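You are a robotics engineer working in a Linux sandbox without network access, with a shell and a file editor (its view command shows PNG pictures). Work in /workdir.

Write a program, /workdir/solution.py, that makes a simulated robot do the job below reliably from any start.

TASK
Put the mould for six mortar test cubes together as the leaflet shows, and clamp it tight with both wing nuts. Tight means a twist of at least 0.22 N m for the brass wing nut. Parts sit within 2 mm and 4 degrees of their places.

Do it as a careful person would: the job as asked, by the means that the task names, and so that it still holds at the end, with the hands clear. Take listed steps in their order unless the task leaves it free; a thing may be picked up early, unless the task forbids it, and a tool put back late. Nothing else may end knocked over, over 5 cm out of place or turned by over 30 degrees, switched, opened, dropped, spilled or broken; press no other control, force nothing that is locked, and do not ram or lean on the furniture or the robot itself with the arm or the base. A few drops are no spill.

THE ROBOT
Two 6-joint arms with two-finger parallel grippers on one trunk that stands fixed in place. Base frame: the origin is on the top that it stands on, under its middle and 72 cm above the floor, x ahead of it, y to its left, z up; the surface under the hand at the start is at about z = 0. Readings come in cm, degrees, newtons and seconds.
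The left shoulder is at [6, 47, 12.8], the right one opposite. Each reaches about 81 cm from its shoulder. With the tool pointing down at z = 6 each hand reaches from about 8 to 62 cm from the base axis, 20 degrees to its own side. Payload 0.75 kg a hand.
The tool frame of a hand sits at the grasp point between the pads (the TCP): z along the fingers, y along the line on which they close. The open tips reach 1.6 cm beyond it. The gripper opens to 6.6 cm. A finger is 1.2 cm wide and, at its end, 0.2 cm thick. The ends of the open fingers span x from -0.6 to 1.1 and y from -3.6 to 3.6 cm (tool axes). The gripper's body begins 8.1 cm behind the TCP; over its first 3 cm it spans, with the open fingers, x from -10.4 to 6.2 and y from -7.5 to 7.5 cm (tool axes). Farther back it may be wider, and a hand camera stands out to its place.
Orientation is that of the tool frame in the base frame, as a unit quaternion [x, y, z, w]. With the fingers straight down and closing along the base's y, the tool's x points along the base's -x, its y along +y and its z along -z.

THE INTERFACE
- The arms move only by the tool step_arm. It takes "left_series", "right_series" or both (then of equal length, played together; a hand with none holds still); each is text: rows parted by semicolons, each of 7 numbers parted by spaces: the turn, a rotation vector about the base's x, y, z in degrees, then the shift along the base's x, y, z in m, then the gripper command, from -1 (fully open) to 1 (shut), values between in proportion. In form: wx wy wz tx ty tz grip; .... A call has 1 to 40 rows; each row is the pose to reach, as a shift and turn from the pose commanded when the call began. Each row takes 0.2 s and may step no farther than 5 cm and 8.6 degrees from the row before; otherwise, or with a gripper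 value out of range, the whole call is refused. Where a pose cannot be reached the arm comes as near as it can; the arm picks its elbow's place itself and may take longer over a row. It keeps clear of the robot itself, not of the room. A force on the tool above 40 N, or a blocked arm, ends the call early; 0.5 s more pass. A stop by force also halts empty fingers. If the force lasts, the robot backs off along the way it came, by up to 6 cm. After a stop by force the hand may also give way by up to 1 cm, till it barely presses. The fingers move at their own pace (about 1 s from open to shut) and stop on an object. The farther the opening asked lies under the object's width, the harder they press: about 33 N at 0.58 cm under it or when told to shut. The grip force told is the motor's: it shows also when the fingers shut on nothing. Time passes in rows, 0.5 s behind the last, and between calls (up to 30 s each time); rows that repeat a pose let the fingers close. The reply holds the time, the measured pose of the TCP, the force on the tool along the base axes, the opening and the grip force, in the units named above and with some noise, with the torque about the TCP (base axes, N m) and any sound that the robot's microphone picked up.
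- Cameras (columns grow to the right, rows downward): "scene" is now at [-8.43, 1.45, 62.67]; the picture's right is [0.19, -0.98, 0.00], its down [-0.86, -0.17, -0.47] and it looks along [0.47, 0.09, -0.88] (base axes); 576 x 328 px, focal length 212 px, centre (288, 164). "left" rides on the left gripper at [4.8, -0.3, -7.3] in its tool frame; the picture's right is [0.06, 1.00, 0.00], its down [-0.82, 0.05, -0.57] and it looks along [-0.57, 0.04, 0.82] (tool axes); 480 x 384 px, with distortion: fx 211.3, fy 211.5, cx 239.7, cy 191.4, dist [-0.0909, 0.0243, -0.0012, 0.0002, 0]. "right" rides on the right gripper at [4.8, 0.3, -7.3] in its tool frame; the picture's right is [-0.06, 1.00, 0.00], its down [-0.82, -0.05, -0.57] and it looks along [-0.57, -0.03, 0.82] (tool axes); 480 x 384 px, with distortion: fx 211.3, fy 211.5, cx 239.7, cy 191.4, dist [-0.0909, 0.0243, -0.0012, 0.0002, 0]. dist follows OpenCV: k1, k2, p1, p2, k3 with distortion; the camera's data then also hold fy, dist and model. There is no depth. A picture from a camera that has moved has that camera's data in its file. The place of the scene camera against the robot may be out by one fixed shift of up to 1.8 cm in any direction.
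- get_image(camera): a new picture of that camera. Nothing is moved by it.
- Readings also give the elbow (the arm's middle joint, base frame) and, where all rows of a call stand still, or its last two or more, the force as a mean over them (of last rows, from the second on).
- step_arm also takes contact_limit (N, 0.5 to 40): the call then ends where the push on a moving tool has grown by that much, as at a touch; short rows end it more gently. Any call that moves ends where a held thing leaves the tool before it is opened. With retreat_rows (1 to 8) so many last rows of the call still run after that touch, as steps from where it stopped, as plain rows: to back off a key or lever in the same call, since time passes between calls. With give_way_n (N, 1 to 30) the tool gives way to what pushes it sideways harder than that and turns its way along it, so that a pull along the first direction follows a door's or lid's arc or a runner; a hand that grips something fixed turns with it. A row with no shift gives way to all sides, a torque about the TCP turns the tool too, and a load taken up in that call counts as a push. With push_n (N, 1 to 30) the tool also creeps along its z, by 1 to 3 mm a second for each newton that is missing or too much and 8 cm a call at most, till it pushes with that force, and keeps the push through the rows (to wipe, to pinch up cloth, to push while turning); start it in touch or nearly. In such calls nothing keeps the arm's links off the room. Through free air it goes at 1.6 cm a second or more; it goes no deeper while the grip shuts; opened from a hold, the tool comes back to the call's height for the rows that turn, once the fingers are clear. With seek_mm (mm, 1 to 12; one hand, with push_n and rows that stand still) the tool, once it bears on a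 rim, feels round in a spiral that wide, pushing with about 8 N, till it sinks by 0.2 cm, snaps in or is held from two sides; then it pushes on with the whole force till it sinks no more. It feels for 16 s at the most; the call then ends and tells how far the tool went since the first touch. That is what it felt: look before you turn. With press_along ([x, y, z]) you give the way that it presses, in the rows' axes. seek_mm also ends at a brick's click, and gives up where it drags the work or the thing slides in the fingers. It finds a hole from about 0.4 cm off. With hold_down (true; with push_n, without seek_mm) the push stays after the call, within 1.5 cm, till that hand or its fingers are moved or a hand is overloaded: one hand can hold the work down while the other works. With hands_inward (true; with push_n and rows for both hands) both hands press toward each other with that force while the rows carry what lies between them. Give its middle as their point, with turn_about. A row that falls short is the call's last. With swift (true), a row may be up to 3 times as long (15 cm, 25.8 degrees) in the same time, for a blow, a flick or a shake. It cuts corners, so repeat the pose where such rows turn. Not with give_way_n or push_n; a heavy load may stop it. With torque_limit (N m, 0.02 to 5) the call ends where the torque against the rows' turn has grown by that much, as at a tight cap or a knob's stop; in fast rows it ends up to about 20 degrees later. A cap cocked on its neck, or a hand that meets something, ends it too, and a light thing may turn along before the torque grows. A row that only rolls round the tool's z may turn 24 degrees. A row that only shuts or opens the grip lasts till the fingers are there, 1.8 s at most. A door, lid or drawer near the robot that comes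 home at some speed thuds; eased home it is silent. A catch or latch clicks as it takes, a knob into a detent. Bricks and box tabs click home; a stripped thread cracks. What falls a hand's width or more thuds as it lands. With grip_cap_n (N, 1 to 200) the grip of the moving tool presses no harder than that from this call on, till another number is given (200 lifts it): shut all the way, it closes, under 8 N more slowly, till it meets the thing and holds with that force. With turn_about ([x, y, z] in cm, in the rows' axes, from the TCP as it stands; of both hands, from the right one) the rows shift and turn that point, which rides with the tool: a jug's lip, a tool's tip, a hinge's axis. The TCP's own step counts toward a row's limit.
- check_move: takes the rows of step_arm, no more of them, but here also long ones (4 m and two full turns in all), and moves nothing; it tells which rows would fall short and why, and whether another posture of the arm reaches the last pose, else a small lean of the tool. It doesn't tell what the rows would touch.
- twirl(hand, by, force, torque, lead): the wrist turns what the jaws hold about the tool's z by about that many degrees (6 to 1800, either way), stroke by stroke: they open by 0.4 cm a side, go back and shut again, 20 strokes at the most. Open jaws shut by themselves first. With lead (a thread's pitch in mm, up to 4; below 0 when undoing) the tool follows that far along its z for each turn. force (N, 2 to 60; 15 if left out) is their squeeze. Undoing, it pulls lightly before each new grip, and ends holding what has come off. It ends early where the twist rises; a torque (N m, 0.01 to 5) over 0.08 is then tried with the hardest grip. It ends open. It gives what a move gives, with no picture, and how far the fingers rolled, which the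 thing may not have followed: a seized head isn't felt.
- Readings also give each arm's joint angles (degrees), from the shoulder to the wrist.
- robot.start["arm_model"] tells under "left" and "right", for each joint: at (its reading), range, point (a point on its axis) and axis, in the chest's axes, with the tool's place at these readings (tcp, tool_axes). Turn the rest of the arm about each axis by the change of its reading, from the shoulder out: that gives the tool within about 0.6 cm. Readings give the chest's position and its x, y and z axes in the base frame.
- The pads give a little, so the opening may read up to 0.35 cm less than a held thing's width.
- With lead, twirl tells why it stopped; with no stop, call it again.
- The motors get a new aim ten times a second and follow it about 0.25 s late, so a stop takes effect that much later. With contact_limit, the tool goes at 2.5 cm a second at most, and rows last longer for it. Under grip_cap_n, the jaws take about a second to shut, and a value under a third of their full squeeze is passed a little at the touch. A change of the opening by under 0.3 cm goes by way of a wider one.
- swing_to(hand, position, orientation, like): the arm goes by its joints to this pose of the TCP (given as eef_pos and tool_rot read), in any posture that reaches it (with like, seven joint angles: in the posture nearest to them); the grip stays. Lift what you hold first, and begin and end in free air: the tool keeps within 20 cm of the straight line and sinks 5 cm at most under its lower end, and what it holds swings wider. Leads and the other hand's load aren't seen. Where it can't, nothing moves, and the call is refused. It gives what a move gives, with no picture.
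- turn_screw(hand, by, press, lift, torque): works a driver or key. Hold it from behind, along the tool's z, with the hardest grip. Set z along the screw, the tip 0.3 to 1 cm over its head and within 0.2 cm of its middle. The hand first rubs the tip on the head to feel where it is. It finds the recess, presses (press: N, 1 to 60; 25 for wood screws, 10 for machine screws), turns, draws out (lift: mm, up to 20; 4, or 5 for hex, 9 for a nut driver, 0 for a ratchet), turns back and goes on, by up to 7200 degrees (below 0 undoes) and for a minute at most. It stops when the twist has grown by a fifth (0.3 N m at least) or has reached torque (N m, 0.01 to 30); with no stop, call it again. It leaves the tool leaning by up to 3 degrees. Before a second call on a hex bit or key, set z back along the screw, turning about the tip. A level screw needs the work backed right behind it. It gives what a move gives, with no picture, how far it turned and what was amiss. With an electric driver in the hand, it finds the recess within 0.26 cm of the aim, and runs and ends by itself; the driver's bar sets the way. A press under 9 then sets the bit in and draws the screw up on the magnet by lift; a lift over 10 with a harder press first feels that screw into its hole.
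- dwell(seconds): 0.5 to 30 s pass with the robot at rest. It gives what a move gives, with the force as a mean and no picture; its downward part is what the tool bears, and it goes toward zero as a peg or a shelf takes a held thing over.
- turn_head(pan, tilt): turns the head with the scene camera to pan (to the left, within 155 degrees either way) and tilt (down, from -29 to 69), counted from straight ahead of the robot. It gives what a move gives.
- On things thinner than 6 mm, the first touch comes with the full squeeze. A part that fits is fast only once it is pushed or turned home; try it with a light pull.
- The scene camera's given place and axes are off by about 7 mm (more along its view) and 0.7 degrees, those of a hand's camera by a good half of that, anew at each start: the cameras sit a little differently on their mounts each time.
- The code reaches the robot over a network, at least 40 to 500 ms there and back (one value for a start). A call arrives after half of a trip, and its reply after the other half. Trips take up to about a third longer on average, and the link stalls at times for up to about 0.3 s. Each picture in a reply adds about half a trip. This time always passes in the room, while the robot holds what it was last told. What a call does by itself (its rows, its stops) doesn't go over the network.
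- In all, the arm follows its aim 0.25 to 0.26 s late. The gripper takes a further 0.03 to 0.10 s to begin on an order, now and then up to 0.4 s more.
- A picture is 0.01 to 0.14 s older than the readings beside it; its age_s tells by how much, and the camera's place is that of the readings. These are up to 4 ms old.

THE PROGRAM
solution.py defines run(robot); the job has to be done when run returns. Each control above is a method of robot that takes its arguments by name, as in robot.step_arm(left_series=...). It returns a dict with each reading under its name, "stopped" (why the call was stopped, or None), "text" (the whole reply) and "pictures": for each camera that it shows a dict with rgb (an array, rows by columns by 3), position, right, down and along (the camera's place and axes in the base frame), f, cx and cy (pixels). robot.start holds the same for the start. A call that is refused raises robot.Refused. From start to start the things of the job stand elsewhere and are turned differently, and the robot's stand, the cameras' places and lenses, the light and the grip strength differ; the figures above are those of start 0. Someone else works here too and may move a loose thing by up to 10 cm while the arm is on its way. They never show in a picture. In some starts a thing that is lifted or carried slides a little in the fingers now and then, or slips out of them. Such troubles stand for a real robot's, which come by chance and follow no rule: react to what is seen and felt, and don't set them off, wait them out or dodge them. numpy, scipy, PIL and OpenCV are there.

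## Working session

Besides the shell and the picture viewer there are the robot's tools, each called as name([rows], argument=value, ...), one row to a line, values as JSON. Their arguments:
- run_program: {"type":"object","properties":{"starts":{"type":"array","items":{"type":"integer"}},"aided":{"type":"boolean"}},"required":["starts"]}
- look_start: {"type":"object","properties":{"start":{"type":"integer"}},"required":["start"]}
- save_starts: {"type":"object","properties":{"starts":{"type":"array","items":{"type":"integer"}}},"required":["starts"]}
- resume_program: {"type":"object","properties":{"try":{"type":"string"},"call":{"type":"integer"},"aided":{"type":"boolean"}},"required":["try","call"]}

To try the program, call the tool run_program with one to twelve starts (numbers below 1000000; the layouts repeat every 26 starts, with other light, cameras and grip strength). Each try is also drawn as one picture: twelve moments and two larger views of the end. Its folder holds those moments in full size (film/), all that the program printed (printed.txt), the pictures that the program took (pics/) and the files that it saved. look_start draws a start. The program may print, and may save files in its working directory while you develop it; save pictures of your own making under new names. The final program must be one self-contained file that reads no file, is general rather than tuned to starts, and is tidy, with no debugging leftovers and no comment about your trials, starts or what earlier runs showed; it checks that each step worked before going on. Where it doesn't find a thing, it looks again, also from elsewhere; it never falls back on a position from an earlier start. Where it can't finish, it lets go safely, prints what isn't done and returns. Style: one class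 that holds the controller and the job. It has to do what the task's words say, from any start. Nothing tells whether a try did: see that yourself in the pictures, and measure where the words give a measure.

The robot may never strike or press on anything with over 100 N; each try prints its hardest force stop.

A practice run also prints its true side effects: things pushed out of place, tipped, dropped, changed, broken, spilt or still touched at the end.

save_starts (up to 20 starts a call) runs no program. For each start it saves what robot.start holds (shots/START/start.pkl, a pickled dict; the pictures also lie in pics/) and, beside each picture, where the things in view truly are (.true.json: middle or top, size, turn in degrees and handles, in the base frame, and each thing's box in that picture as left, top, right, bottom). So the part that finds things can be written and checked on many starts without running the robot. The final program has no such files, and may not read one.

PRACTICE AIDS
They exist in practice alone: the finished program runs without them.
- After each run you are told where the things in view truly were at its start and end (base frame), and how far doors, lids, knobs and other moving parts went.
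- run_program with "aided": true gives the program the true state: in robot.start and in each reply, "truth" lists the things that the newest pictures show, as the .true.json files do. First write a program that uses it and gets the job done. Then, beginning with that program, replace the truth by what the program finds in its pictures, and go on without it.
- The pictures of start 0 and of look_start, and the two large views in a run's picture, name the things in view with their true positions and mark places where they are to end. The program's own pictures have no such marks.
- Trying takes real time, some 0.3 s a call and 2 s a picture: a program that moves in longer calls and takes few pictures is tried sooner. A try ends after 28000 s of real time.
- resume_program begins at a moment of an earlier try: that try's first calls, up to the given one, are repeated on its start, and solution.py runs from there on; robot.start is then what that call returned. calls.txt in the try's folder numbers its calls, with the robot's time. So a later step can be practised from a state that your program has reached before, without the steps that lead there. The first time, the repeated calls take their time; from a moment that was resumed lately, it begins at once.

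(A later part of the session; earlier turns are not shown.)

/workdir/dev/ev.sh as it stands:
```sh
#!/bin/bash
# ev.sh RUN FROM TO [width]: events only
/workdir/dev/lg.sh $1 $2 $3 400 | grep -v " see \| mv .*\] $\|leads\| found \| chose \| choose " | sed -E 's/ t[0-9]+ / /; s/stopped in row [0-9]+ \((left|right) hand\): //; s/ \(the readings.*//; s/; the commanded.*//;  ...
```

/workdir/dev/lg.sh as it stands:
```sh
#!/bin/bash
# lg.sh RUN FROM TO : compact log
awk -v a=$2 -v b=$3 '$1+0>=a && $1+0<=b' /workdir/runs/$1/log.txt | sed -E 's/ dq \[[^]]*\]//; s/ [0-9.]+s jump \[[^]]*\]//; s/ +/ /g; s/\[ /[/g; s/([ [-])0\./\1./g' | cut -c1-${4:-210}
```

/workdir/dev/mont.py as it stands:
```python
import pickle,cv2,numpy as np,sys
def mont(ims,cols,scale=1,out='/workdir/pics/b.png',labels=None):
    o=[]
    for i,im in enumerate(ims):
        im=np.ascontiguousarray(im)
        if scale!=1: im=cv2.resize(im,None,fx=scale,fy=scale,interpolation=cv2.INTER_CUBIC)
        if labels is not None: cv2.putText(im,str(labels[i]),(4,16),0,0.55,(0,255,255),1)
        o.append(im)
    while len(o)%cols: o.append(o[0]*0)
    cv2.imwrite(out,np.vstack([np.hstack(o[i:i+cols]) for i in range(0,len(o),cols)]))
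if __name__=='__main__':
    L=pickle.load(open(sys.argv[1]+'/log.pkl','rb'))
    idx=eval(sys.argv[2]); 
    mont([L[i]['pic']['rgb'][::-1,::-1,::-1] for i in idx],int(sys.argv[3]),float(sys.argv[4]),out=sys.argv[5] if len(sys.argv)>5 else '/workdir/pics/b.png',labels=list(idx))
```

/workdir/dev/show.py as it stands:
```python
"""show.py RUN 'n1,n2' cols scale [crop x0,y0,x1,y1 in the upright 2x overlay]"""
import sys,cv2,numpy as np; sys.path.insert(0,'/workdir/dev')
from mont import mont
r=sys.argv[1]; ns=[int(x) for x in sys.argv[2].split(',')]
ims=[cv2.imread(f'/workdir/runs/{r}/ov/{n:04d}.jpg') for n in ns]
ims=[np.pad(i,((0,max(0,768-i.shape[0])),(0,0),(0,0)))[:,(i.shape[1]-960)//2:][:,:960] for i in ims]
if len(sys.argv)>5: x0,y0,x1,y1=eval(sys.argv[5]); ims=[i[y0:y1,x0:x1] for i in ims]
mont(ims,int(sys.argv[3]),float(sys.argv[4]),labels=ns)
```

```bash
cd /workdir; diff <(sed -n '/def roll(/,/def set_fingers/p' dev/src_v4/p3*.py) <(sed -n '/def roll(/,/def set_fingers/p' src/p3*.py); grep -h "twists" runs/02[678]*/log.txt | cut -c1-220; dev/ev.sh 028_start38 1010 1300 150 | grep -v "nut \[\|yoke \." | head -60
```

```text
2c2,3
<         """Turn the last joint alone, clockwise as seen from behind the tool."""
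---
>         """Turn the last joint, clockwise as seen from behind; the shoulder is eased off, lest it creep meanwhile."""
>         start = np.where(np.arange(6) == 1, arm.joints + arm.sag, arm.aim)
4c5
<         aims = list(np.linspace(arm.aim, arm.aim + step, int(abs(angle) / pace) + 2)[1:])
---
>         aims = list(np.linspace(start, start + step, int(abs(angle) / pace) + 2))
378 t740 twists [0.00 0.00 0.23 0.11 0.15 0.11 0.11 0.26 0.34 0.29 0.34 0.36 0.40 0.41 0.48 0.50 0.62 0.55 0.70 0.72] 1.52
582 t1099 twists [ 0.00  0.00  0.20  0.17 -0.02  0.05  0.09  0.22  0.32  0.35  0.31  0.48  0.45  0.54  0.57  0.60  0.61] 1.49
362 t742 twists [ 0.00  0.00  0.05  0.02 -0.00  0.05  0.10  0.17  0.28  0.33  0.31  0.49  0.47  0.56  0.52  0.59  0.62  0.69] 1.55
540 t1075 twists [0.00 0.00 0.17 0.08 0.08 0.03 0.04 0.16 0.28 0.31 0.36 0.45 0.44 0.48 0.53 0.64 0.61] 1.37
775 t1529 twists [0.00 0.00 0.14 0.18 0.12 0.04 0.06 0.14 0.16 0.21 0.21 0.29 0.23 0.28 0.33 0.35 0.37 0.46 0.55 0.59 0.58 0.67 0.63] 1.52
924 t1847 twists [ 0.00  0.00  0.07  0.01  0.09 -0.03  0.01  0.08  0.25  0.23  0.34  0.33  0.44  0.42  0.43  0.47  0.59  0.55  0.62  0.59  0.71  0.67] 1.54
702 t1372 twists [ 0.00  0.00  0.11  0.08  0.13  0.00 -0.01  0.22  0.23  0.29  0.31  0.36  0.44  0.44  0.50  0.56  0.61  0.58  0.71  0.62] 1.42
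908 t1779 twists [ 0.00  0.00  0.08  0.07  0.07 -0.04  0.02  0.16  0.26  0.30  0.35  0.40  0.55  0.50  0.57  0.68  0.64] 1.50
681 t1289 twists [0.00 0.00 0.15 0.10 0.04 0.06 0.05 0.21 0.20 0.17 0.22 0.32 0.32 0.38 0.42 0.46 0.65 0.56 0.72 0.66] 1.53
848 t1630 twists [ 0.00  0.00  0.10  0.07  0.02 -0.01  0.08  0.21  0.32  0.32  0.49  0.51  0.60  0.57  0.64  0.69] 1.47
697 t1432 twists [0.00 0.00 0.07 0.08 0.02 0.05 0.01 0.11 0.20 0.16 0.28 0.29 0.34 0.34 0.44 0.51 0.62 0.57 0.65 0.59 0.73 0.70] 1.51
837 t1741 twists [0.00 0.00 0.07 0.11 0.10 0.05 0.04 0.17 0.24 0.31 0.24 0.30 0.36 0.40 0.33 0.42 0.47 0.48 0.59 0.75 0.66] 1.50
727 t1451 twists [ 0.00  0.00  0.11  0.04  0.02 -0.03  0.03  0.24  0.26  0.32  0.37  0.38  0.44  0.52  0.59  0.63  0.56  0.70  0.63] 1.54
898 t1806 twists [0.00 0.00 0.09 0.02 0.12 0.09 0.10 0.18 0.28 0.28 0.29 0.31 0.37 0.45 0.41 0.49 0.68 0.59 0.70 0.77] 1.47
681 t1504 twists [ 0.00  0.00  0.14  0.05  0.08 -0.06  0.01  0.18  0.28  0.30  0.35  0.28  0.34  0.47  0.46  0.60  0.62  0.58  0.69  0.66] 1.53
844 t1893 twists [0.00 0.00 0.14 0.14 0.10 0.02 0.11 0.08 0.33 0.31 0.27 0.31 0.36 0.34 0.47 0.55 0.58 0.54 0.69 0.65] 1.49
675 t1425 twists [0.00 0.00 0.16 0.09 0.07 0.05 0.06 0.24 0.32 0.35 0.34 0.34 0.55 0.58 0.64 0.55 0.64 0.63] 1.48
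806 t1714 twists [0.00 0.00 0.19 0.14 0.07 0.03 0.06 0.20 0.28 0.29 0.35 0.30 0.34 0.43 0.47 0.55 0.59 0.70 0.67] 1.48
712 t1375 twists [0.00 0.00 0.17 0.20 0.11 0.06 0.12 0.04 0.15 0.17 0.20 0.23 0.24 0.30 0.43 0.44 0.43 0.47 0.55 0.52 0.61 0.61] 1.52
907 t1795 twists [ 0.00  0.00  0.13  0.17  0.03 -0.03 -0.03  0.10  0.27  0.22  0.37  0.62  0.67] 1.47
741 t1502 twists [0.00 0.00 0.17 0.26 0.08 0.04 0.02 0.20 0.33 0.38 0.35 0.37 0.41 0.49 0.50 0.55 0.62 0.59 0.65 0.63] 1.53
932 t1894 twists [0.00 0.00 0.20 0.21 0.13 0.14 0.11 0.21 0.21 0.23 0.29 0.29 0.32 0.30 0.31 0.41 0.47 0.45 0.67 0.59 0.64 0.68] 1.47
782 t1807 twists [ 0.00  0.00  0.07  0.06  0.11 -0.04 -0.00  0.23  0.28  0.45  0.57  0.68  0.54  0.99  0.98] 1.57
969 t2229 twists [0.00 0.00 0.20 0.14 0.09 0.09 0.08 0.23 0.30 0.39 0.55 0.58 0.60 0.61 0.63] 1.51
793 t1621 twists [ 0.00  0.00  0.01  0.04  0.03 -0.01  0.05  0.03  0.05  0.15  0.04  0.05  0.15  0.13  0.11  0.18  0.18  0.13  0.16  0.12  0.09  0.10  0.10  0.06  0.09  0.05  0.02  0.06] 1.48
911 t2002 twists [0.00 0.00 0.22 0.05 0.05 0.13 0.04 0.20 0.38 0.48 0.75 0.66] 1.53
1140 t2562 twists [0.00 0.00 0.19 0.11 0.08 0.07 0.03 0.19 0.33 0.70 0.64] 1.41
752 t1511 twists [0.00 0.00 0.13 0.06 0.02 0.02 0.03 0.15 0.29 0.32 0.43 0.40 0.50 0.54 0.58 0.61 0.58 0.63 0.65] 1.57
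926 t1856 twists [0.00 0.00 0.14 0.11 0.07 0.11 0.02 0.14 0.16 0.09 0.09 0.07 0.10 0.04 0.08 0.09 0.10 0.03 0.10 0.06 0.03 0.08 0.06 0.04 0.12 0.09 0.01 0.06] 1.51
967 t1960 twists [ 0.00  0.00  0.28  0.13  0.05 -0.04  0.03  0.20  0.43  0.44  0.49  0.73  0.79] 1.50
763 t1650 twists [ 0.00  0.00  0.07  0.09  0.08  0.07  0.02  0.07  0.08  0.09  0.10  0.10  0.10  0.01  0.03  0.06  0.03 -0.01  0.03  0.00  0.02  0.01 -0.06  0.00 -0.01 -0.02 -0.02 -0.01] 1.47
801 t1745 twists [0.00 0.00 0.13 0.10 0.06 0.06 0.11 0.20 0.36 0.52 0.74 0.71] 1.50
1093 t2556 twists [ 0.00  0.00  0.08  0.00  0.02 -0.02  0.05  0.32  0.67  0.69] 1.39
1023 LOST nut 16 [25.66 -11.29 6.94] ['fill' 'mount' 'screw_down' 'unhand_nut' 'expect'] None
1035 chosen True .86 [-.50 -.86 .01 25.52 .86 -.50 .00 -11.65 .00 .01 1.00 6.95]
1050 LOST nut 16 [25.62 -11.30 6.57] ['fill' 'mount' 'screw_down' 'unhand_nut' 'expect'] None
1064 chosen True .85 [-.49 -.87 .01 25.53 .87 -.49 .00 -11.48 .00 .01 1.00 7.02]
1093 twists [.00 .00 .08 .00 .02 -.02 .05 .32 .67 .69] 1.39
1096 LOST nut 16 [25.57 -11.34 7.01] ['mount' 'screw_down' 'tighten' 'unhand_nut' 'expect'] None
1109 chosen True .73 [.46 .89 -.08 25.74 -.87 .46 .14 -11.62 .16 .01 .99 6.62]
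1111 plan nut right .60 4.00 .00 right 5.92 4.00 .00 False [12.00 -.00 .00]
1122 grip nut 3.86 [-.04 .02 -.11 -.12 -.06 .10]
1127 mv r 23 at [24.89 -11.85 8.73] F [.70 1.20 -3.30] the force on the tool passed its limit at 40 N
1129 mv r 8 at [24.39 -12.29 8.64] F [2.90 6.60 2.70] the force on the tool passed its limit at 40 N
1131 mv r 23 at [24.10 -12.87 8.51] F [.10 1.80 -1.10] the force on the tool passed its limit at 41 N
1133 mv r 8 at [23.63 -13.51 8.47] F [3.10 7.00 1.20] the force on the tool passed its limit at 40 N
1133 EXC Traceback (most recent call last):
1137 mv r 23 at [23.43 -13.84 8.47] F [-.10 -.80 -4.70] the force on the tool passed its limit at 44 N
1139 mv r 8 at [23.43 -13.84 8.45] F [3.60 7.50 .80] the force on the tool passed its limit at 58 N
1141 mv r 23 at [23.41 -13.86 8.43] F [3.30 6.80 .60] the force on the tool passed its limit at 45 N
1143 mv r 8 at [23.40 -13.85 8.43] F [2.70 7.00 1.70] the force on the tool passed its limit at 56 N
```

```bash
cd /workdir; dev/lg.sh 028_start30 590 690 190 | grep -v "leads\|found" | head -110
```

```text
592 t1194 choose nut [33]
592 t1194 chose .8s pa2:83/62 pa3:77/74 pa6:65/25 pa7:84/60 mi10:80/176 ou11:83/69 ou12:87/13 yo13:83/119 nu15:87/78
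592 t1194 nut [.01 .01 .25 .07 -.16 -67.95]
592 t1194 yoke .83 .79
594 t1199 see l pl0:88/93 pa6:79/69 pa7:71/91 pa8:84/47 mi10:86/18 ou11:72/116 ou12:70/72 yo13:88/126 nu15:89/81 
598 t1210 choose nut [34]
598 t1210 chose .8s pa2:82/62 pa3:65/73 pa6:67/26 pa7:83/60 mi10:79/178 ou11:84/71 ou12:88/14 yo13:83/120 nu15:88/79
598 t1210 nut [.01 .01 .18 -.17 -.14 111.93]
598 t1210 yoke .83 .79
600 t1215 see l pl0:89/91 pa2:91/14 pa6:80/66 pa7:69/91 pa8:82/48 mi10:82/20 ou11:72/116 ou12:68/72 yo13:86/126 nu15:87/80 
601 t1217 mv l 2 at [23.68 .11 9.18] err [.03 .07 -.17 -.15 .21 .06] F [1.60 -4.50 5.00] 
605 t1229 choose nut [36]
605 t1229 chose .7s pa2:84/72 pa3:66/74 pa6:66/25 pa7:81/56 mi10:77/174 ou11:80/55 ou12:87/13 yo13:85/120 nu15:89/82
605 t1229 nut [.01 .01 .12 .14 -.22 -68.56]
605 t1229 yoke .85 .79
607 t1234 see l pl0:90/90 pa2:89/13 pa6:83/77 pa7:67/71 pa8:87/48 mi10:86/20 ou11:72/94 ou12:71/68 yo13:89/123 nu15:88/83 
608 t1236 mv l 2 at [23.66 -.06 9.53] err [.01 -.11 .23 .01 -.10 .14] F [-.60 .90 -8.80] 
612 t1246 choose nut [35]
612 t1246 chose .6s pa2:83/62 pa3:65/74 pa6:73/25 pa7:82/60 mi10:80/177 ou11:82/67 ou12:88/15 yo13:85/122 nu15:89/78
612 t1246 nut [.01 .01 .06 -.21 -.18 111.97]
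612 t1246 yoke .85 .79
614 t1250 see l pl0:90/94 pa2:91/14 pa6:79/69 pa7:70/94 pa8:83/52 mi10:83/19 ou11:72/114 ou12:65/71 yo13:86/124 nu15:87/80 
615 t1252 mv l 2 at [23.60 .05 9.12] err [-.05 .01 -.12 .10 .10 -.04] F [2.20 -3.00 6.70] 
619 t1264 choose nut [-22]
619 t1264 chose .6s pa2:83/72 pa3:70/71 pa6:81/27 pa7:81/60 mi10:77/177 ou11:82/57 ou12:81/29 yo13:87/119 nu15:18/81
619 t1264 choose nut [-21 -17 -17 -7 23 -18 -15 -9]
619 t1264 chose 4.0s pa2:84/72 pa3:70/71 pa6:81/27 pa7:81/60 mi10:76/177 ou11:83/60 ou12:79/29 yo13:87/127 nu15:83/61
619 t1264 nut [-.02 .01 -.01 .02 -.03 19.90]
619 t1264 yoke .87 .79
621 t1274 see l pl0:73/84 pa3:73/12 pa6:90/18 pa7:75/28 pa8:91/14 pa9:89/12 mi10:82/88 ou11:76/111 ou12:81/40 yo13:88/149 yo14:81/73 nu15:88/82 nu16:61/13 
622 t1276 mv l 2 at [23.69 .04 9.29] err [.06 .01 .12 -.14 -.16 -.11] F [5.00 -16.40 -1.40] 
627 t1290 choose nut [-17]
627 t1290 chose .8s pa2:59/93 pa3:52/52 pa6:35/100 mi10:13/64 ou11:22/34 ou12:21/122 yo13:31/198 nu15:20/66
627 t1290 choose nut [-17 -14 -12 -14 -14 -19 -13 -10]
627 t1290 chose 5.4s pa2:60/93 pa3:51/51 pa6:29/100 mi10:14/64 ou11:22/33 ou12:21/122 yo13:29/199 nu15:32/80
627 t1290 LOST nut 15 [23.65 .04 6.96] ['fill' 'mount' 'screw_down' 'unhand_nut' 'expect'] None
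628 t1300 mv l 16 at [24.75 22.19 34.21] err [-.25 .19 .22 -.49 -.34 .08] F [-.30 -1.90 -8.50] 
629 t1304 mv r 13 at [24.83 -21.81 33.83] err [-.16 .19 -.17 -.07 .06 .26] F [-8.70 -10.60 -14.10] 
631 t1305 see s pl0:61/46 mi10:58/61 ou11:42/70 ou12:61/48 yo13:26/32 yo14:59/35 
633 t1315 mv r 33 at [28.92 -5.23 13.24] err [.10 -.10 -.11 -.12 .12 -.20] F [-7.30 -12.50 -1.60] 
634 t1315 see r pl0:38/63 pa2:63/30 pa3:61/20 pa7:76/12 mi10:57/80 ou11:66/66 ou12:28/73 yo13:41/127 yo14:60/65 nu16:42/12 
635 t1319 mv r 14 at [24.85 -3.54 14.43] err [.00 .13 -.17 -.13 .34 .30] F [-10.20 -25.10 -6.70] 
636 t1319 see r pl0:37/60 pa2:49/17 pa3:63/40 pa4:71/24 pa5:79/13 pa7:53/27 pa8:52/21 pa9:89/12 mi10:47/85 ou11:43/26 ou12:26/106 yo13:31/132 yo14:75/96 nu16:86/18 
637 t1324 mv r 13 at [20.92 -1.79 13.49] err [-.14 -.03 .13 .39 .20 .25] F [4.80 19.50 2.00] 
638 t1324 see r pl0:27/98 pa2:55/13 pa6:73/21 pa7:31/23 pa8:83/21 mi10:15/34 ou11:15/131 ou12:32/69 yo13:25/175 
638 t1324 choose nut [8 7 12 13 -14 -4 -6 8 6 11 10 9 13 9 5 3 -9 13 19 16 1 4 16 7 64 9 3 13 17 18 13 -5 -3 16 37 53 11 -7 10 13 7 13 -1 -9 1 8 16 52 -7 67 67 -25 -25]
638 t1324 chose 20.0s nu15:87/160
638 t1324 chosen True .87 [-.88 -.48 -.01 22.71 .48 -.88 .02 .25 -.02 .01 1.00 6.79]
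639 t1324 see r pl0:33/96 pa2:67/12 pa6:76/20 pa7:31/23 pa8:84/21 mi10:29/32 ou11:13/127 ou12:28/74 yo13:30/162 nu15:87/60 
639 t1324 plan nut right 1.12 4.00 .00 right 1.30 4.00 .00 True [23.55 .05 7.03]
640 t1351 mv r 12 at [22.56 .32 14.39] err [-.06 -.02 -.11 -.16 .28 -.04] F [-8.60 -22.90 -6.80] 
641 t1351 see r pl0:40/69 pa2:72/17 pa3:66/29 pa4:72/21 pa6:61/21 pa7:59/23 pa8:67/23 pa9:89/12 mi10:56/100 ou11:32/58 ou12:65/106 yo13:46/129 yo14:76/89 nu15:88/63 
643 t1356 mv r 6 at [23.17 .24 11.59] err [.12 .05 -.01 -.36 -.04 -.18] F [-.50 3.50 6.00] 
644 t1356 see r pl0:73/75 pa2:89/18 pa3:51/26 pa4:76/25 pa5:85/13 pa6:86/16 pa7:53/16 pa8:76/16 mi10:80/86 ou11:67/38 ou12:79/111 yo13:80/179 yo14:80/80 nu15:87/75 
645 t1358 mv r 2 at [23.38 .20 11.46] err [.06 .04 -.15 -.20 -.24 .35] F [8.60 23.70 2.90] 
646 t1360 mv r 7 at [23.32 .11 9.18] err [.00 -.05 .03 .05 .20 -.22] F [.90 5.10 5.70] 
647 t1360 see r pl0:79/84 pa2:75/36 pa3:61/30 pa4:87/15 pa5:86/13 pa7:65/19 pa8:88/12 mi10:84/95 ou11:72/39 ou12:82/104 yo13:84/151 yo14:81/86 nu15:88/82 
648 t1363 grip nut 3.91 [.05 -.02 .09 .41 -.00 -.10]
649 t1363 see r pl0:78/84 pa2:80/31 pa3:65/30 pa4:89/15 pa5:86/13 mi10:86/88 ou11:72/41 ou12:83/98 yo13:87/139 yo14:80/65 nu15:88/76 r-held [.05 .00 -.12 .42 .16 -.37] 
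650 t1366 mv r 7 at [23.42 -.04 10.33] err [-.05 -.19 -1.01 -.95 .33 -.09] F [-1.10 -3.80 -18.70] 
651 t1366 see r pl0:69/78 pa2:89/15 pa3:61/27 pa4:90/15 pa5:86/13 pa6:83/16 mi10:86/87 ou11:71/38 ou12:81/100 yo13:88/141 yo14:79/62 nu15:83/72 r-held [.17 -.01 .45 -1.50 -2.64 -1.33] 
653 t1369 LOST nut 15 [23.33 -.08 10.16] ['move' 'play' 'play' 'send' 'send'] None
654 t1371 mv l 2 at [25.11 21.77 33.55] err [.11 -.23 -.46 .67 .43 .01] F [-7.70 9.80 -12.00] 
655 t1374 mv r 14 at [24.94 -22.29 34.27] err [-.06 -.29 .28 .28 -.22 .22] F [-1.10 .20 -9.10] 
657 t1376 see s pl0:57/46 mi10:60/60 ou11:46/69 ou12:65/48 yo13:28/32 yo14:61/35 
659 t1386 mv r 35 at [28.82 -5.14 12.89] err [-.03 .02 -.46 -.62 .28 .18] F [-8.20 -13.70 -2.60] 
661 t1388 see r pl0:53/62 pa2:63/32 pa3:78/19 pa7:86/12 mi10:70/81 ou11:63/66 ou12:58/74 yo13:48/129 yo14:58/66 
662 t1392 mv r 14 at [24.76 -3.60 14.35] err [-.12 .09 -.25 .04 .11 .15] F [-9.30 -21.70 -6.00] 
663 t1392 see r pl0:71/61 pa2:86/18 pa3:65/40 pa4:70/25 pa5:81/13 pa7:65/25 pa8:68/21 pa9:89/12 mi10:83/85 ou11:61/27 ou12:76/106 yo13:75/127 yo14:83/99 nu16:28/24 
664 t1398 mv r 16 at [21.06 -1.78 13.49] err [-.03 -.00 .13 .30 .18 .05] F [3.80 13.80 1.20] 
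665 t1398 see r pl0:66/91 pa2:90/13 pa6:84/28 pa7:40/31 pa8:78/24 mi10:66/42 ou11:84/105 ou12:75/73 yo13:71/168 
665 t1398 choose nut [71 -2 3 8 0 17 20 -11 -6 6 23 72 44 4 4 11 12 13 -11 -3 -3 14 5 72 5 10 -11 -6 -4 10 11 16 -14 -5 -3 10 9 7 12 7 7 10 -1 5 7 16 21 5 72 69 70 -25 -25]
665 t1398 chose 19.9s nu15:88/169
665 t1398 chosen True .88 [-.89 -.46 -.02 23.28 .46 -.89 .02 .05 -.02 .01 1.00 7.00]
666 t1398 see r pl0:87/90 pa2:90/13 pa6:88/22 pa7:49/30 pa8:82/24 mi10:78/41 ou11:84/105 ou12:77/72 yo13:86/157 nu15:88/63 
667 t1424 mv r 13 at [22.95 -28.25 22.70] err [-.06 -.25 .69 .97 -1.08 -.26] F [6.80 10.10 5.40] 
669 t1433 mv l 35 at [23.40 -.24 11.97] err [.07 -.28 -.01 -.04 -.01 .08] F [1.70 -3.10 5.60] 
670 t1436 mv r 9 at [16.08 -18.58 12.83] err [-.00 .01 -.21 -.54 .29 -.12] F [1.40 .80 7.70] 
671 t1436 see r pl0:19/63 mi10:30/21 ou11:23/33 ou12:31/46 yo13:28/88 yo14:66/34 nu15:15/25 
672 t1436 choose nut [-12]
672 t1436 chose .6s pa2:40/39 pa6:36/41 mi10:14/69 ou11:14/74 ou12:30/93 yo13:21/180 nu15:28/72
672 t1436 choose nut [-13 -17 -18 -20 -16 -8 -10 -9]
672 t1436 chose 5.4s pa2:39/39 pa3:65/13 pa6:28/41 mi10:11/69 ou11:14/76 ou12:27/93 yo13:22/184 nu15:33/71
672 t1436 LOST nut 15 [23.33 .04 7.00] ['fill' 'mount' 'screw_down' 'unhand_nut' 'expect'] None
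674 t1452 mv l 33 at [24.77 22.30 34.75] err [-.23 .30 .76 -1.03 -.73 .43] F [7.90 -12.20 12.40] 
675 t1455 mv r 13 at [25.15 -21.81 33.64] err [.15 .19 -.36 -.26 .04 .11] F [-8.00 -9.20 -13.30] 
677 t1456 see s pl0:60/46 mi10:63/60 ou11:53/69 ou12:64/48 yo13:35/32 yo14:62/35 nu16:79/12 
679 t1466 mv r 34 at [28.68 -5.15 13.16] err [-.04 .04 -.19 -.48 .21 -.10] F [-8.50 -14.00 -1.90] 
680 t1466 see r pl0:55/63 pa2:90/12 pa3:72/18 mi10:68/81 ou11:68/67 ou12:76/81 yo13:68/132 yo14:64/64 nu16:37/12 
681 t1471 mv r 14 at [24.81 -3.54 14.42] err [.03 .10 -.18 .20 .08 .24] F [-8.70 -22.40 -5.40] 
682 t1471 see r pl0:79/60 pa2:87/18 pa3:68/40 pa4:71/25 pa5:80/13 pa7:67/25 pa8:69/21 pa9:89/12 mi10:84/87 ou11:61/30 ou12:79/105 yo13:76/130 yo14:85/99 nu16:26/24 
683 t1477 mv r 16 at [20.97 -1.79 13.50] err [.02 .03 .14 .16 .39 -.08] F [3.20 13.90 1.30] 
684 t1477 see r pl0:67/93 pa2:90/13 pa6:86/25 pa7:51/29 pa8:84/24 mi10:67/40 ou11:85/107 ou12:77/73 yo13:72/171 
684 t1477 choose nut [70 71 29 19 -10 -11 20 28 6 11 3 -2 15 12 -9 3 13 15 6 5 -19 -3 6 13 1 19 70 71 28 8 -7 -6 11 1 6 9 16 12 -10 -11 8 6 20 12 -5 54 71 71 71 72 73 -24 -24]
684 t1477 chose 20.2s nu15:88/169
684 t1477 chosen True .88 [-.89 -.46 -.00 23.18 .46 -.89 .02 .01 -.01 .01 1.00 7.02]
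685 t1477 see r pl0:87/91 pa2:90/13 pa6:89/22 pa7:45/28 pa8:80/24 mi10:78/39 ou11:84/107 ou12:77/71 yo13:87/156 nu15:88/64 
686 t1505 mv r 13 at [22.98 -28.14 22.52] err [-.02 -.15 .50 .84 -1.07 .23] F [6.50 10.00 4.90] 
688 t1514 mv l 35 at [23.35 -.06 11.91] err [.12 -.09 -.08 .08 .06 -.11] F [1.40 -2.20 6.40] 
689 t1517 mv r 9 at [15.92 -18.64 12.82] err [.00 -.06 -.22 -.53 .20 -.24] F [1.00 .90 8.30] 
690 t1517 see r pl0:32/62 mi10:57/19 ou11:56/33 ou12:55/48 yo13:46/88 yo14:69/33 nu15:29/25 
```

```bash
cd /workdir; grep -n "limit" runs/028_start31/log.txt runs/028_start19/log.txt | cut -c1-260; for r in 31 19; do n=$(grep "limit" runs/028_start$r/log.txt | head -1 | cut -d' ' -f1); echo == $r $n; dev/lg.sh 028_start$r $((n-14)) $((n+8)) 170 | grep -v "leads\|found\|choose"; done
```

```text
== 31
3 t4 mv l 10 at [24.88 22.23 34.23] err [-.12 .23 .23 -.47 -.03 -.06] F [7.20 -10.30 6.40] 
4 t7 mv r 9 at [24.83 -22.25 34.29] err [-.17 -.25 .29 .31 -.30 .02] F [1.10 .10 -7.60] 
6 t8 see s pl0:85/80 mi10:88/52 ou11:89/61 ou12:89/64 yo13:83/31 yo14:83/28 nu15:71/16 nu16:68/16 
7 t17 mv r 12 at [27.93 -7.76 16.74] err [.05 .03 -.26 -.14 .11 .04] F [-4.20 -8.60 -.10] 
8 t17 see r pl0:76/162 pa8:80/78 pa9:79/32 mi10:85/81 nu16:53/28 
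== 19
3 t4 mv l 8 at [24.84 22.26 34.45] err [-.16 .26 .45 -.32 -.17 .12] F [5.20 -7.50 2.90] 
4 t7 mv r 8 at [24.74 -22.13 34.45] err [-.26 -.13 .45 .29 -.09 .08] F [2.20 1.10 -7.90] 
6 t8 see s pl0:84/93 pa6:83/12 pa7:86/12 mi10:87/68 ou11:88/82 ou12:86/64 yo13:80/34 yo14:77/31 nu15:87/13 nu16:72/12 
7 t18 mv r 12 at [18.52 -5.45 16.61] err [.14 -.00 -.39 -.25 .03 -.08] F [-2.90 -13.80 -2.60] 
8 t18 see r pl0:77/174 pa4:78/37 pa5:79/28 pa7:66/14 pa8:71/42 pa9:77/30 ou12:86/81 nu16:68/28 
```

```bash
cd /workdir; dev/ev.sh 028_start14 200 420 170 | head -70
```

```text
209 offset [.01 .07 5.35 .18 .15 -.33]
211 lowered 4.10 [-.01 -.05 4.01 -.44 .28 -.14]
213 lowered 2.00 [-.03 -.07 2.06 -1.03 -.06 .06]
217 seated? partition [-.00 .00 -.02 -.02 .01 .01]
217 plan partition right .09 5.50 .00 right .05 5.50 .00 True [32.93 -7.88 1.01]
225 grip partition 5.43 [-.08 -.06 -.05 .05 -.07 .07]
240 offset [-.06 -.05 5.26 .12 .12 .31]
242 lowered 4.10 [-.11 -.04 5.01 -.26 .05 .32]
242 BLOCKED
248 offset [.05 .04 5.48 .05 -.12 .04]
250 lowered 4.10 [-.05 .01 4.39 -.02 .32 .02]
252 lowered 2.00 [-.10 .01 2.22 .02 .47 .38]
256 seated? partition [-.03 -.01 .02 .20 -.10 .08]
256 plan partition right .15 5.50 .00 right .06 5.50 .00 True [33.14 -2.28 1.01]
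264 grip partition 5.41 [.01 -.06 -.05 -.01 .08 .33]
278 offset [-.04 .04 5.59 .18 .22 .13]
280 lowered 4.10 [-.05 .01 4.33 .05 .42 .31]
282 lowered 2.40 [-.07 -.05 2.58 -.10 .28 .18]
286 seated? partition [-.01 -.02 .03 .17 -.07 .13]
286 plan partition right 11.89 5.50 .00 right 12.02 5.50 .00 True [33.36 3.32 1.01]
294 grip partition 5.42 [.00 .01 .10 -.00 -.01 .25]
310 offset [.33 -.38 5.32 -.30 -.18 -.50]
312 lowered 4.10 [.34 .36 4.73 2.28 .89 -2.82]
312 BLOCKED
320 offset [.13 -.02 5.58 .15 -.28 -.32]
322 lowered 4.10 [.12 .49 4.31 2.77 4.28 -.63]
324 lowered 2.00 [-.09 .45 4.49 4.26 7.33 -.38]
328 LOST partition 5 [33.38 3.28 1.72] ['fit_partitions' 'fill' 'mount' 'see_home' 'expect'] None
340 chosen True .54 [.71 .04 -.70 35.13 .66 .30 .69 .52 .24 -.95 .18 5.30]
341 make room 17.60 partition
341 EXC Traceback (most recent call last):
```

```bash
cd /workdir; dev/lg.sh 028_start14 286 342 230 | grep -v "leads\|found\|choose"; ls runs/028_start14/ov | awk '$1+0>=305' | tr '\n' ' '
```

```text
286 t608 chose .8s pl0:73/137 pa2:79/55 pa3:75/113 pa4:75/61 pa5:87/12 mi10:78/313 ou11:85/354 ou12:85/322 yo13:83/21 yo14:84/12 nu15:87/15 nu16:88/17
286 t608 seated? partition [-.01 -.02 .03 .17 -.07 .13]
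286 t608 plan partition right 11.89 5.50 .00 right 12.02 5.50 .00 True [33.36 3.32 1.01]
287 t613 mv r 12 at [24.75 -18.81 11.32] err [.14 .18 .35 .31 -.20 -.08] F [-.60 1.20 7.00] 
288 t613 see r pl0:79/118 pa2:84/12 pa4:91/12 pa5:79/87 pa8:82/105 pa9:79/90 mi10:87/103 ou11:88/60 ou12:83/36 nu15:76/14 nu16:86/16 
289 t616 mv r 7 at [24.68 -18.92 8.31] err [.06 .08 .35 .27 -.15 .11] F [.50 1.70 6.70] 
290 t616 see r pl0:75/90 pa4:90/12 pa5:80/102 pa8:84/96 pa9:84/108 mi10:86/105 ou11:85/70 ou12:81/30 nu15:69/15 nu16:86/16 
291 t619 mv r 8 at [24.61 -18.99 5.23] err [-.01 .01 .03 -.03 .11 .10] F [.80 1.40 7.20] 
292 t619 see r pl0:71/102 pa5:83/109 pa8:84/49 pa9:84/67 mi10:84/109 ou11:80/73 ou12:77/26 nu15:72/17 nu16:87/15 
293 t621 mv r 2 at [24.62 -19.01 5.15] err [-.00 -.01 .09 -.00 -.06 .25] F [1.10 .70 6.00] 
294 t623 grip partition 5.42 [.00 .01 .10 -.00 -.01 .25]
295 t623 see r pl0:68/99 pa5:79/91 pa8:83/48 pa9:83/83 mi10:86/109 ou11:84/71 ou12:70/19 nu15:71/17 nu16:86/15 r-held [.14 -.02 -.07 .58 .33 .51] 
296 t626 mv r 7 at [24.62 -18.96 7.53] err [.09 -.02 .15 .23 -.29 -.39] F [-.30 2.70 -10.80] 
297 t626 see r pl0:73/66 pa5:57/125 pa8:85/82 pa9:85/113 mi10:86/106 ou11:89/58 ou12:87/24 nu15:75/14 nu16:79/16 r-held [.51 -.10 .24 .41 -1.47 1.40] 
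298 t632 mv l 10 at [22.82 28.24 22.00] err [-.18 .24 -.02 -.55 -.54 .10] F [.20 -.50 -8.80] 
299 t637 mv r 20 at [32.22 1.86 13.10] err [-.09 -.27 -.77 -.80 .49 -.01] F [-9.80 -19.10 -3.70] 
300 t637 see r pl0:67/23 pa2:87/18 pa4:72/103 pa5:52/132 mi10:74/91 ou11:88/153 ou12:83/117 r-held [.76 -.21 .49 .09 -.76 .71] 
301 t643 mv l 10 at [30.13 22.93 12.87] err [.13 -.09 -.15 .27 .43 -.23] F [2.00 -.50 6.80] 
302 t643 see l pl0:86/84 pa2:86/31 pa4:43/13 pa5:25/34 mi10:66/62 ou11:80/90 ou12:82/82 yo13:83/20 nu15:89/63 r-held [.76 -.21 .49 .09 -.76 .71] 
303 t646 mv r 6 at [33.13 4.09 12.63] err [-.05 .11 -.35 -.35 .08 .24] F [-8.90 -17.60 -3.80] 
304 t646 see r pl0:59/35 pa2:89/34 pa5:70/130 mi10:80/107 ou11:85/152 ou12:86/123 r-held [.89 -.32 .66 -2.61 -3.60 -.21] 
305 t646 see l pl0:84/87 pa2:84/31 pa5:40/34 mi10:71/67 ou11:79/88 ou12:81/70 yo13:83/20 nu15:87/63 r-held [.89 -.32 .66 -2.61 -3.60 -.21] 
306 t650 mv r 2 at [32.98 4.15 12.41] err [-.03 -.02 -.10 .30 .12 .14] F [-12.10 -23.50 -6.80] 
307 t651 mv r 2 at [33.02 4.20 12.40] err [.01 .02 .24 .10 .09 -.23] F [-13.20 -24.50 -5.30] 
308 t654 mv r 6 at [33.05 4.34 12.37] err [.03 .15 .46 .57 -.20 -.03] F [13.30 23.20 8.40] 
309 t656 mv r 6 at [33.03 4.39 12.35] err [.02 .21 .54 .87 -.40 -.05] F [-.10 -1.30 8.10] 
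310 t658 mv r 6 at [33.32 3.82 11.83] err [.31 -.35 .01 -.31 -.17 -.51] F [-4.70 -9.70 4.10] 
310 t658 offset [.33 -.38 5.32 -.30 -.18 -.50]
311 t661 mv r 10 P at [33.60 4.03 11.12] err [.59 -.15 .50 .20 -.79 -.33] F [2.40 -2.70 11.80] 
312 t661 see r pl0:63/35 pa2:87/18 pa5:53/128 mi10:68/124 ou11:86/139 ou12:82/133 r-held [.57 -.13 .60 -3.56 -5.72 2.66] 
312 t661 lowered 4.10 [.34 .36 4.73 2.28 .89 -2.82]
312 t661 BLOCKED
313 t665 mv r 6 at [32.91 4.11 12.29] err [-.20 .19 -.69 -.74 .27 .17] F [-13.60 -25.90 -7.70] 
314 t665 see r pl0:57/37 pa2:90/36 pa5:71/127 mi10:79/115 ou11:88/142 ou12:85/138 r-held [.67 -.18 .74 -5.15 -6.65 .56] 
315 t665 see l pl0:84/86 pa2:84/31 pa5:49/35 mi10:68/68 ou11:78/87 ou12:81/71 yo13:80/20 nu15:89/63 r-held [.67 -.16 .77 -5.23 -6.57 .66] 
316 t670 mv r 6 at [32.83 4.09 12.12] err [-.22 .05 -.42 -.24 .33 .35] F [14.60 28.50 5.00] 
317 t672 mv r 2 at [32.90 4.13 12.11] err [-.15 .10 -.08 -.05 .21 .23] F [14.20 27.90 5.20] 
318 t673 mv r 2 at [32.93 4.05 12.13] err [-.12 .02 .19 .23 -.01 .02] F [13.10 27.60 6.60] 
319 t675 mv r 6 at [33.20 4.14 12.15] err [.15 .11 .31 .61 -.29 .15] F [-14.20 -23.80 -5.20] 
320 t677 mv r 6 at [33.15 4.00 12.12] err [.10 -.04 .27 .13 -.28 -.32] F [9.40 18.80 15.60] 
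320 t677 offset [.13 -.02 5.58 .15 -.28 -.32]
321 t680 mv r 10 P at [33.72 3.82 10.90] err [.67 -.21 .26 .22 -.78 -.44] F [8.50 9.30 13.00] 
322 t680 see r pl0:60/35 pa4:69/20 pa5:63/122 mi10:43/127 ou11:89/122 ou12:86/148 r-held [.22 .07 .88 -10.23 -9.10 1.77] 
322 t680 lowered 4.10 [.12 .49 4.31 2.77 4.28 -.63]
323 t686 mv r 14 P at [33.57 3.70 10.80] err [.47 -.02 2.20 1.95 -.92 -.28] F [5.90 10.20 16.10] 
324 t686 see r pl0:53/33 pa2:88/20 pa4:75/41 pa5:80/127 mi10:78/123 ou11:88/105 ou12:77/153 r-held [.15 .07 .62 -18.27 -11.47 3.45] 
324 t686 lowered 2.00 [-.09 .45 4.49 4.26 7.33 -.38]
326 t691 mv r 9 at [32.36 1.79 12.82] err [-.01 -.14 -.48 -1.01 .53 -.16] F [9.40 21.50 .60] 
328 t691 chose 1.0s pl0:78/123 pa2:76/46 pa4:72/52 pa5:18/48 mi10:75/190 ou11:85/237 ou12:70/262 yo13:81/17 yo14:85/12 nu15:87/63
328 t691 chose 10.9s pl0:78/123 pa2:76/46 pa4:72/52 pa5:28/54 mi10:75/189 ou11:85/237 ou12:71/259 yo13:81/17 yo14:85/12 nu15:87/63
328 t691 LOST partition 5 [33.38 3.28 1.72] ['fit_partitions' 'fill' 'mount' 'see_home' 'expect'] None
330 t711 mv l 27 at [25.02 21.99 34.15] err [.02 -.01 .14 -.33 -.28 -.00] F [6.00 -9.40 5.50] 
332 t719 mv r 31 at [24.73 -22.28 34.37] err [-.27 -.28 .36 .79 -.63 .15] F [6.80 11.20 11.40] 
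334 t720 see s pl0:85/63 pa6:89/12 pa7:85/12 pa8:85/12 mi10:87/64 ou11:89/79 ou12:69/67 yo13:78/38 yo14:81/32 nu16:79/19 
335 t725 mv l 14 at [32.23 3.53 10.72] err [.11 .36 -.91 1.21 .67 .01] F [-8.30 17.00 -2.40] 
336 t725 see l pl0:69/64 pa2:82/47 pa3:82/70 pa4:73/50 mi10:85/388 ou12:53/179 
337 t730 mv l 15 at [33.91 8.04 12.59] err [.07 .01 -.30 .27 .34 .27] F [-16.90 21.50 -7.20] 
338 t730 see l pl0:64/53 pa2:75/27 pa3:86/15 pa4:64/36 mi10:69/81 ou11:87/191 ou12:75/226 
339 t735 mv l 14 at [39.23 8.06 11.89] err [.24 -.04 .23 .05 -.66 -.08] F [.10 -1.80 4.50] 
340 t735 see l pl0:60/136 pa2:87/73 pa3:89/12 pa4:72/21 pa7:75/13 pa8:88/13 pa9:88/19 mi10:74/138 ou11:82/137 ou12:82/213 yo13:76/21 yo14:86/31 
340 t735 chose 7.7s pa5:54/202
340 t735 chosen True .54 [.71 .04 -.70 35.13 .66 .30 .69 .52 .24 -.95 .18 5.30]
341 t735 see l pl0:58/137 pa2:82/75 pa3:86/12 pa4:88/14 pa5:28/43 pa7:79/13 pa8:89/13 pa9:89/19 mi10:78/127 ou11:86/132 ou12:83/209 yo13:74/21 yo14:85/31 
341 t735 make room 17.60 partition
341 t735 EXC Traceback (most recent call last):
342 t762 mv l 13 at [22.93 28.09 22.55] err [-.07 .09 .53 -.93 -.67 -.17] F [8.10 -9.30 4.50] 
0305.jpg 0305.pkl 0312.jpg 0312.pkl 0314.jpg 0314.pkl 0315.jpg 0315.pkl 0322.jpg 0322.pkl 0324.jpg 0324.pkl 0327.jpg 0328.jpg 0328c.pkl 0334.jpg 0334.pkl 0336.jpg 0336.pkl 0338.jpg 0338.pkl 0340.jpg 0340.pkl 0340c.pkl 0341.jpg 0341.pkl 
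```

```bash
cd /workdir; for r in 31 19; do grep -n "swing_to" runs/028_start$r/calls.txt | tr '\n' ';'; echo; tail -3 runs/028_start$r/printed.txt | cut -c1-200; grep -n "TEXT" runs/028_start$r/log.txt | cut -c1-250 | head; done
```

```text
1:1 0.8 s swing_to;2:2 1.6 s swing_to;697:697 1405.0 s swing_to;728:728 1475.3 s swing_to;753:753 1511.6 s swing_to;838:838 1682.2 s swing_to;894:894 1807.4 s swing_to;927:927 1857.0 s swing_to;950:950 1925.7 s swing_to;968:968 1961.1 s swing_to;
227 lost partition send
The mould is put together and both wing nuts are tight.
end call 974 t1974 cpu431
1:1 0.9 s swing_to;2:2 1.8 s swing_to;665:665 1530.9 s swing_to;730:730 1680.4 s swing_to;763:763 1774.6 s swing_to;783:783 1807.8 s swing_to;840:840 1938.1 s swing_to;870:870 1993.1 s swing_to;886:886 2031.0 s swing_to;950:950 2197.2 s swing_to;970:970 2229.8 s swing_to;
328 lost partition take
The mould is put together and both wing nuts are tight.
end call 977 t2250 cpu544
```

```bash
cd /workdir; grep -c INDUCED runs/028_start14/log.txt; python3 dev/show.py 028_start14 295,297,300,304,305,312,314,322,324 3 0.55
```

```text
1
```

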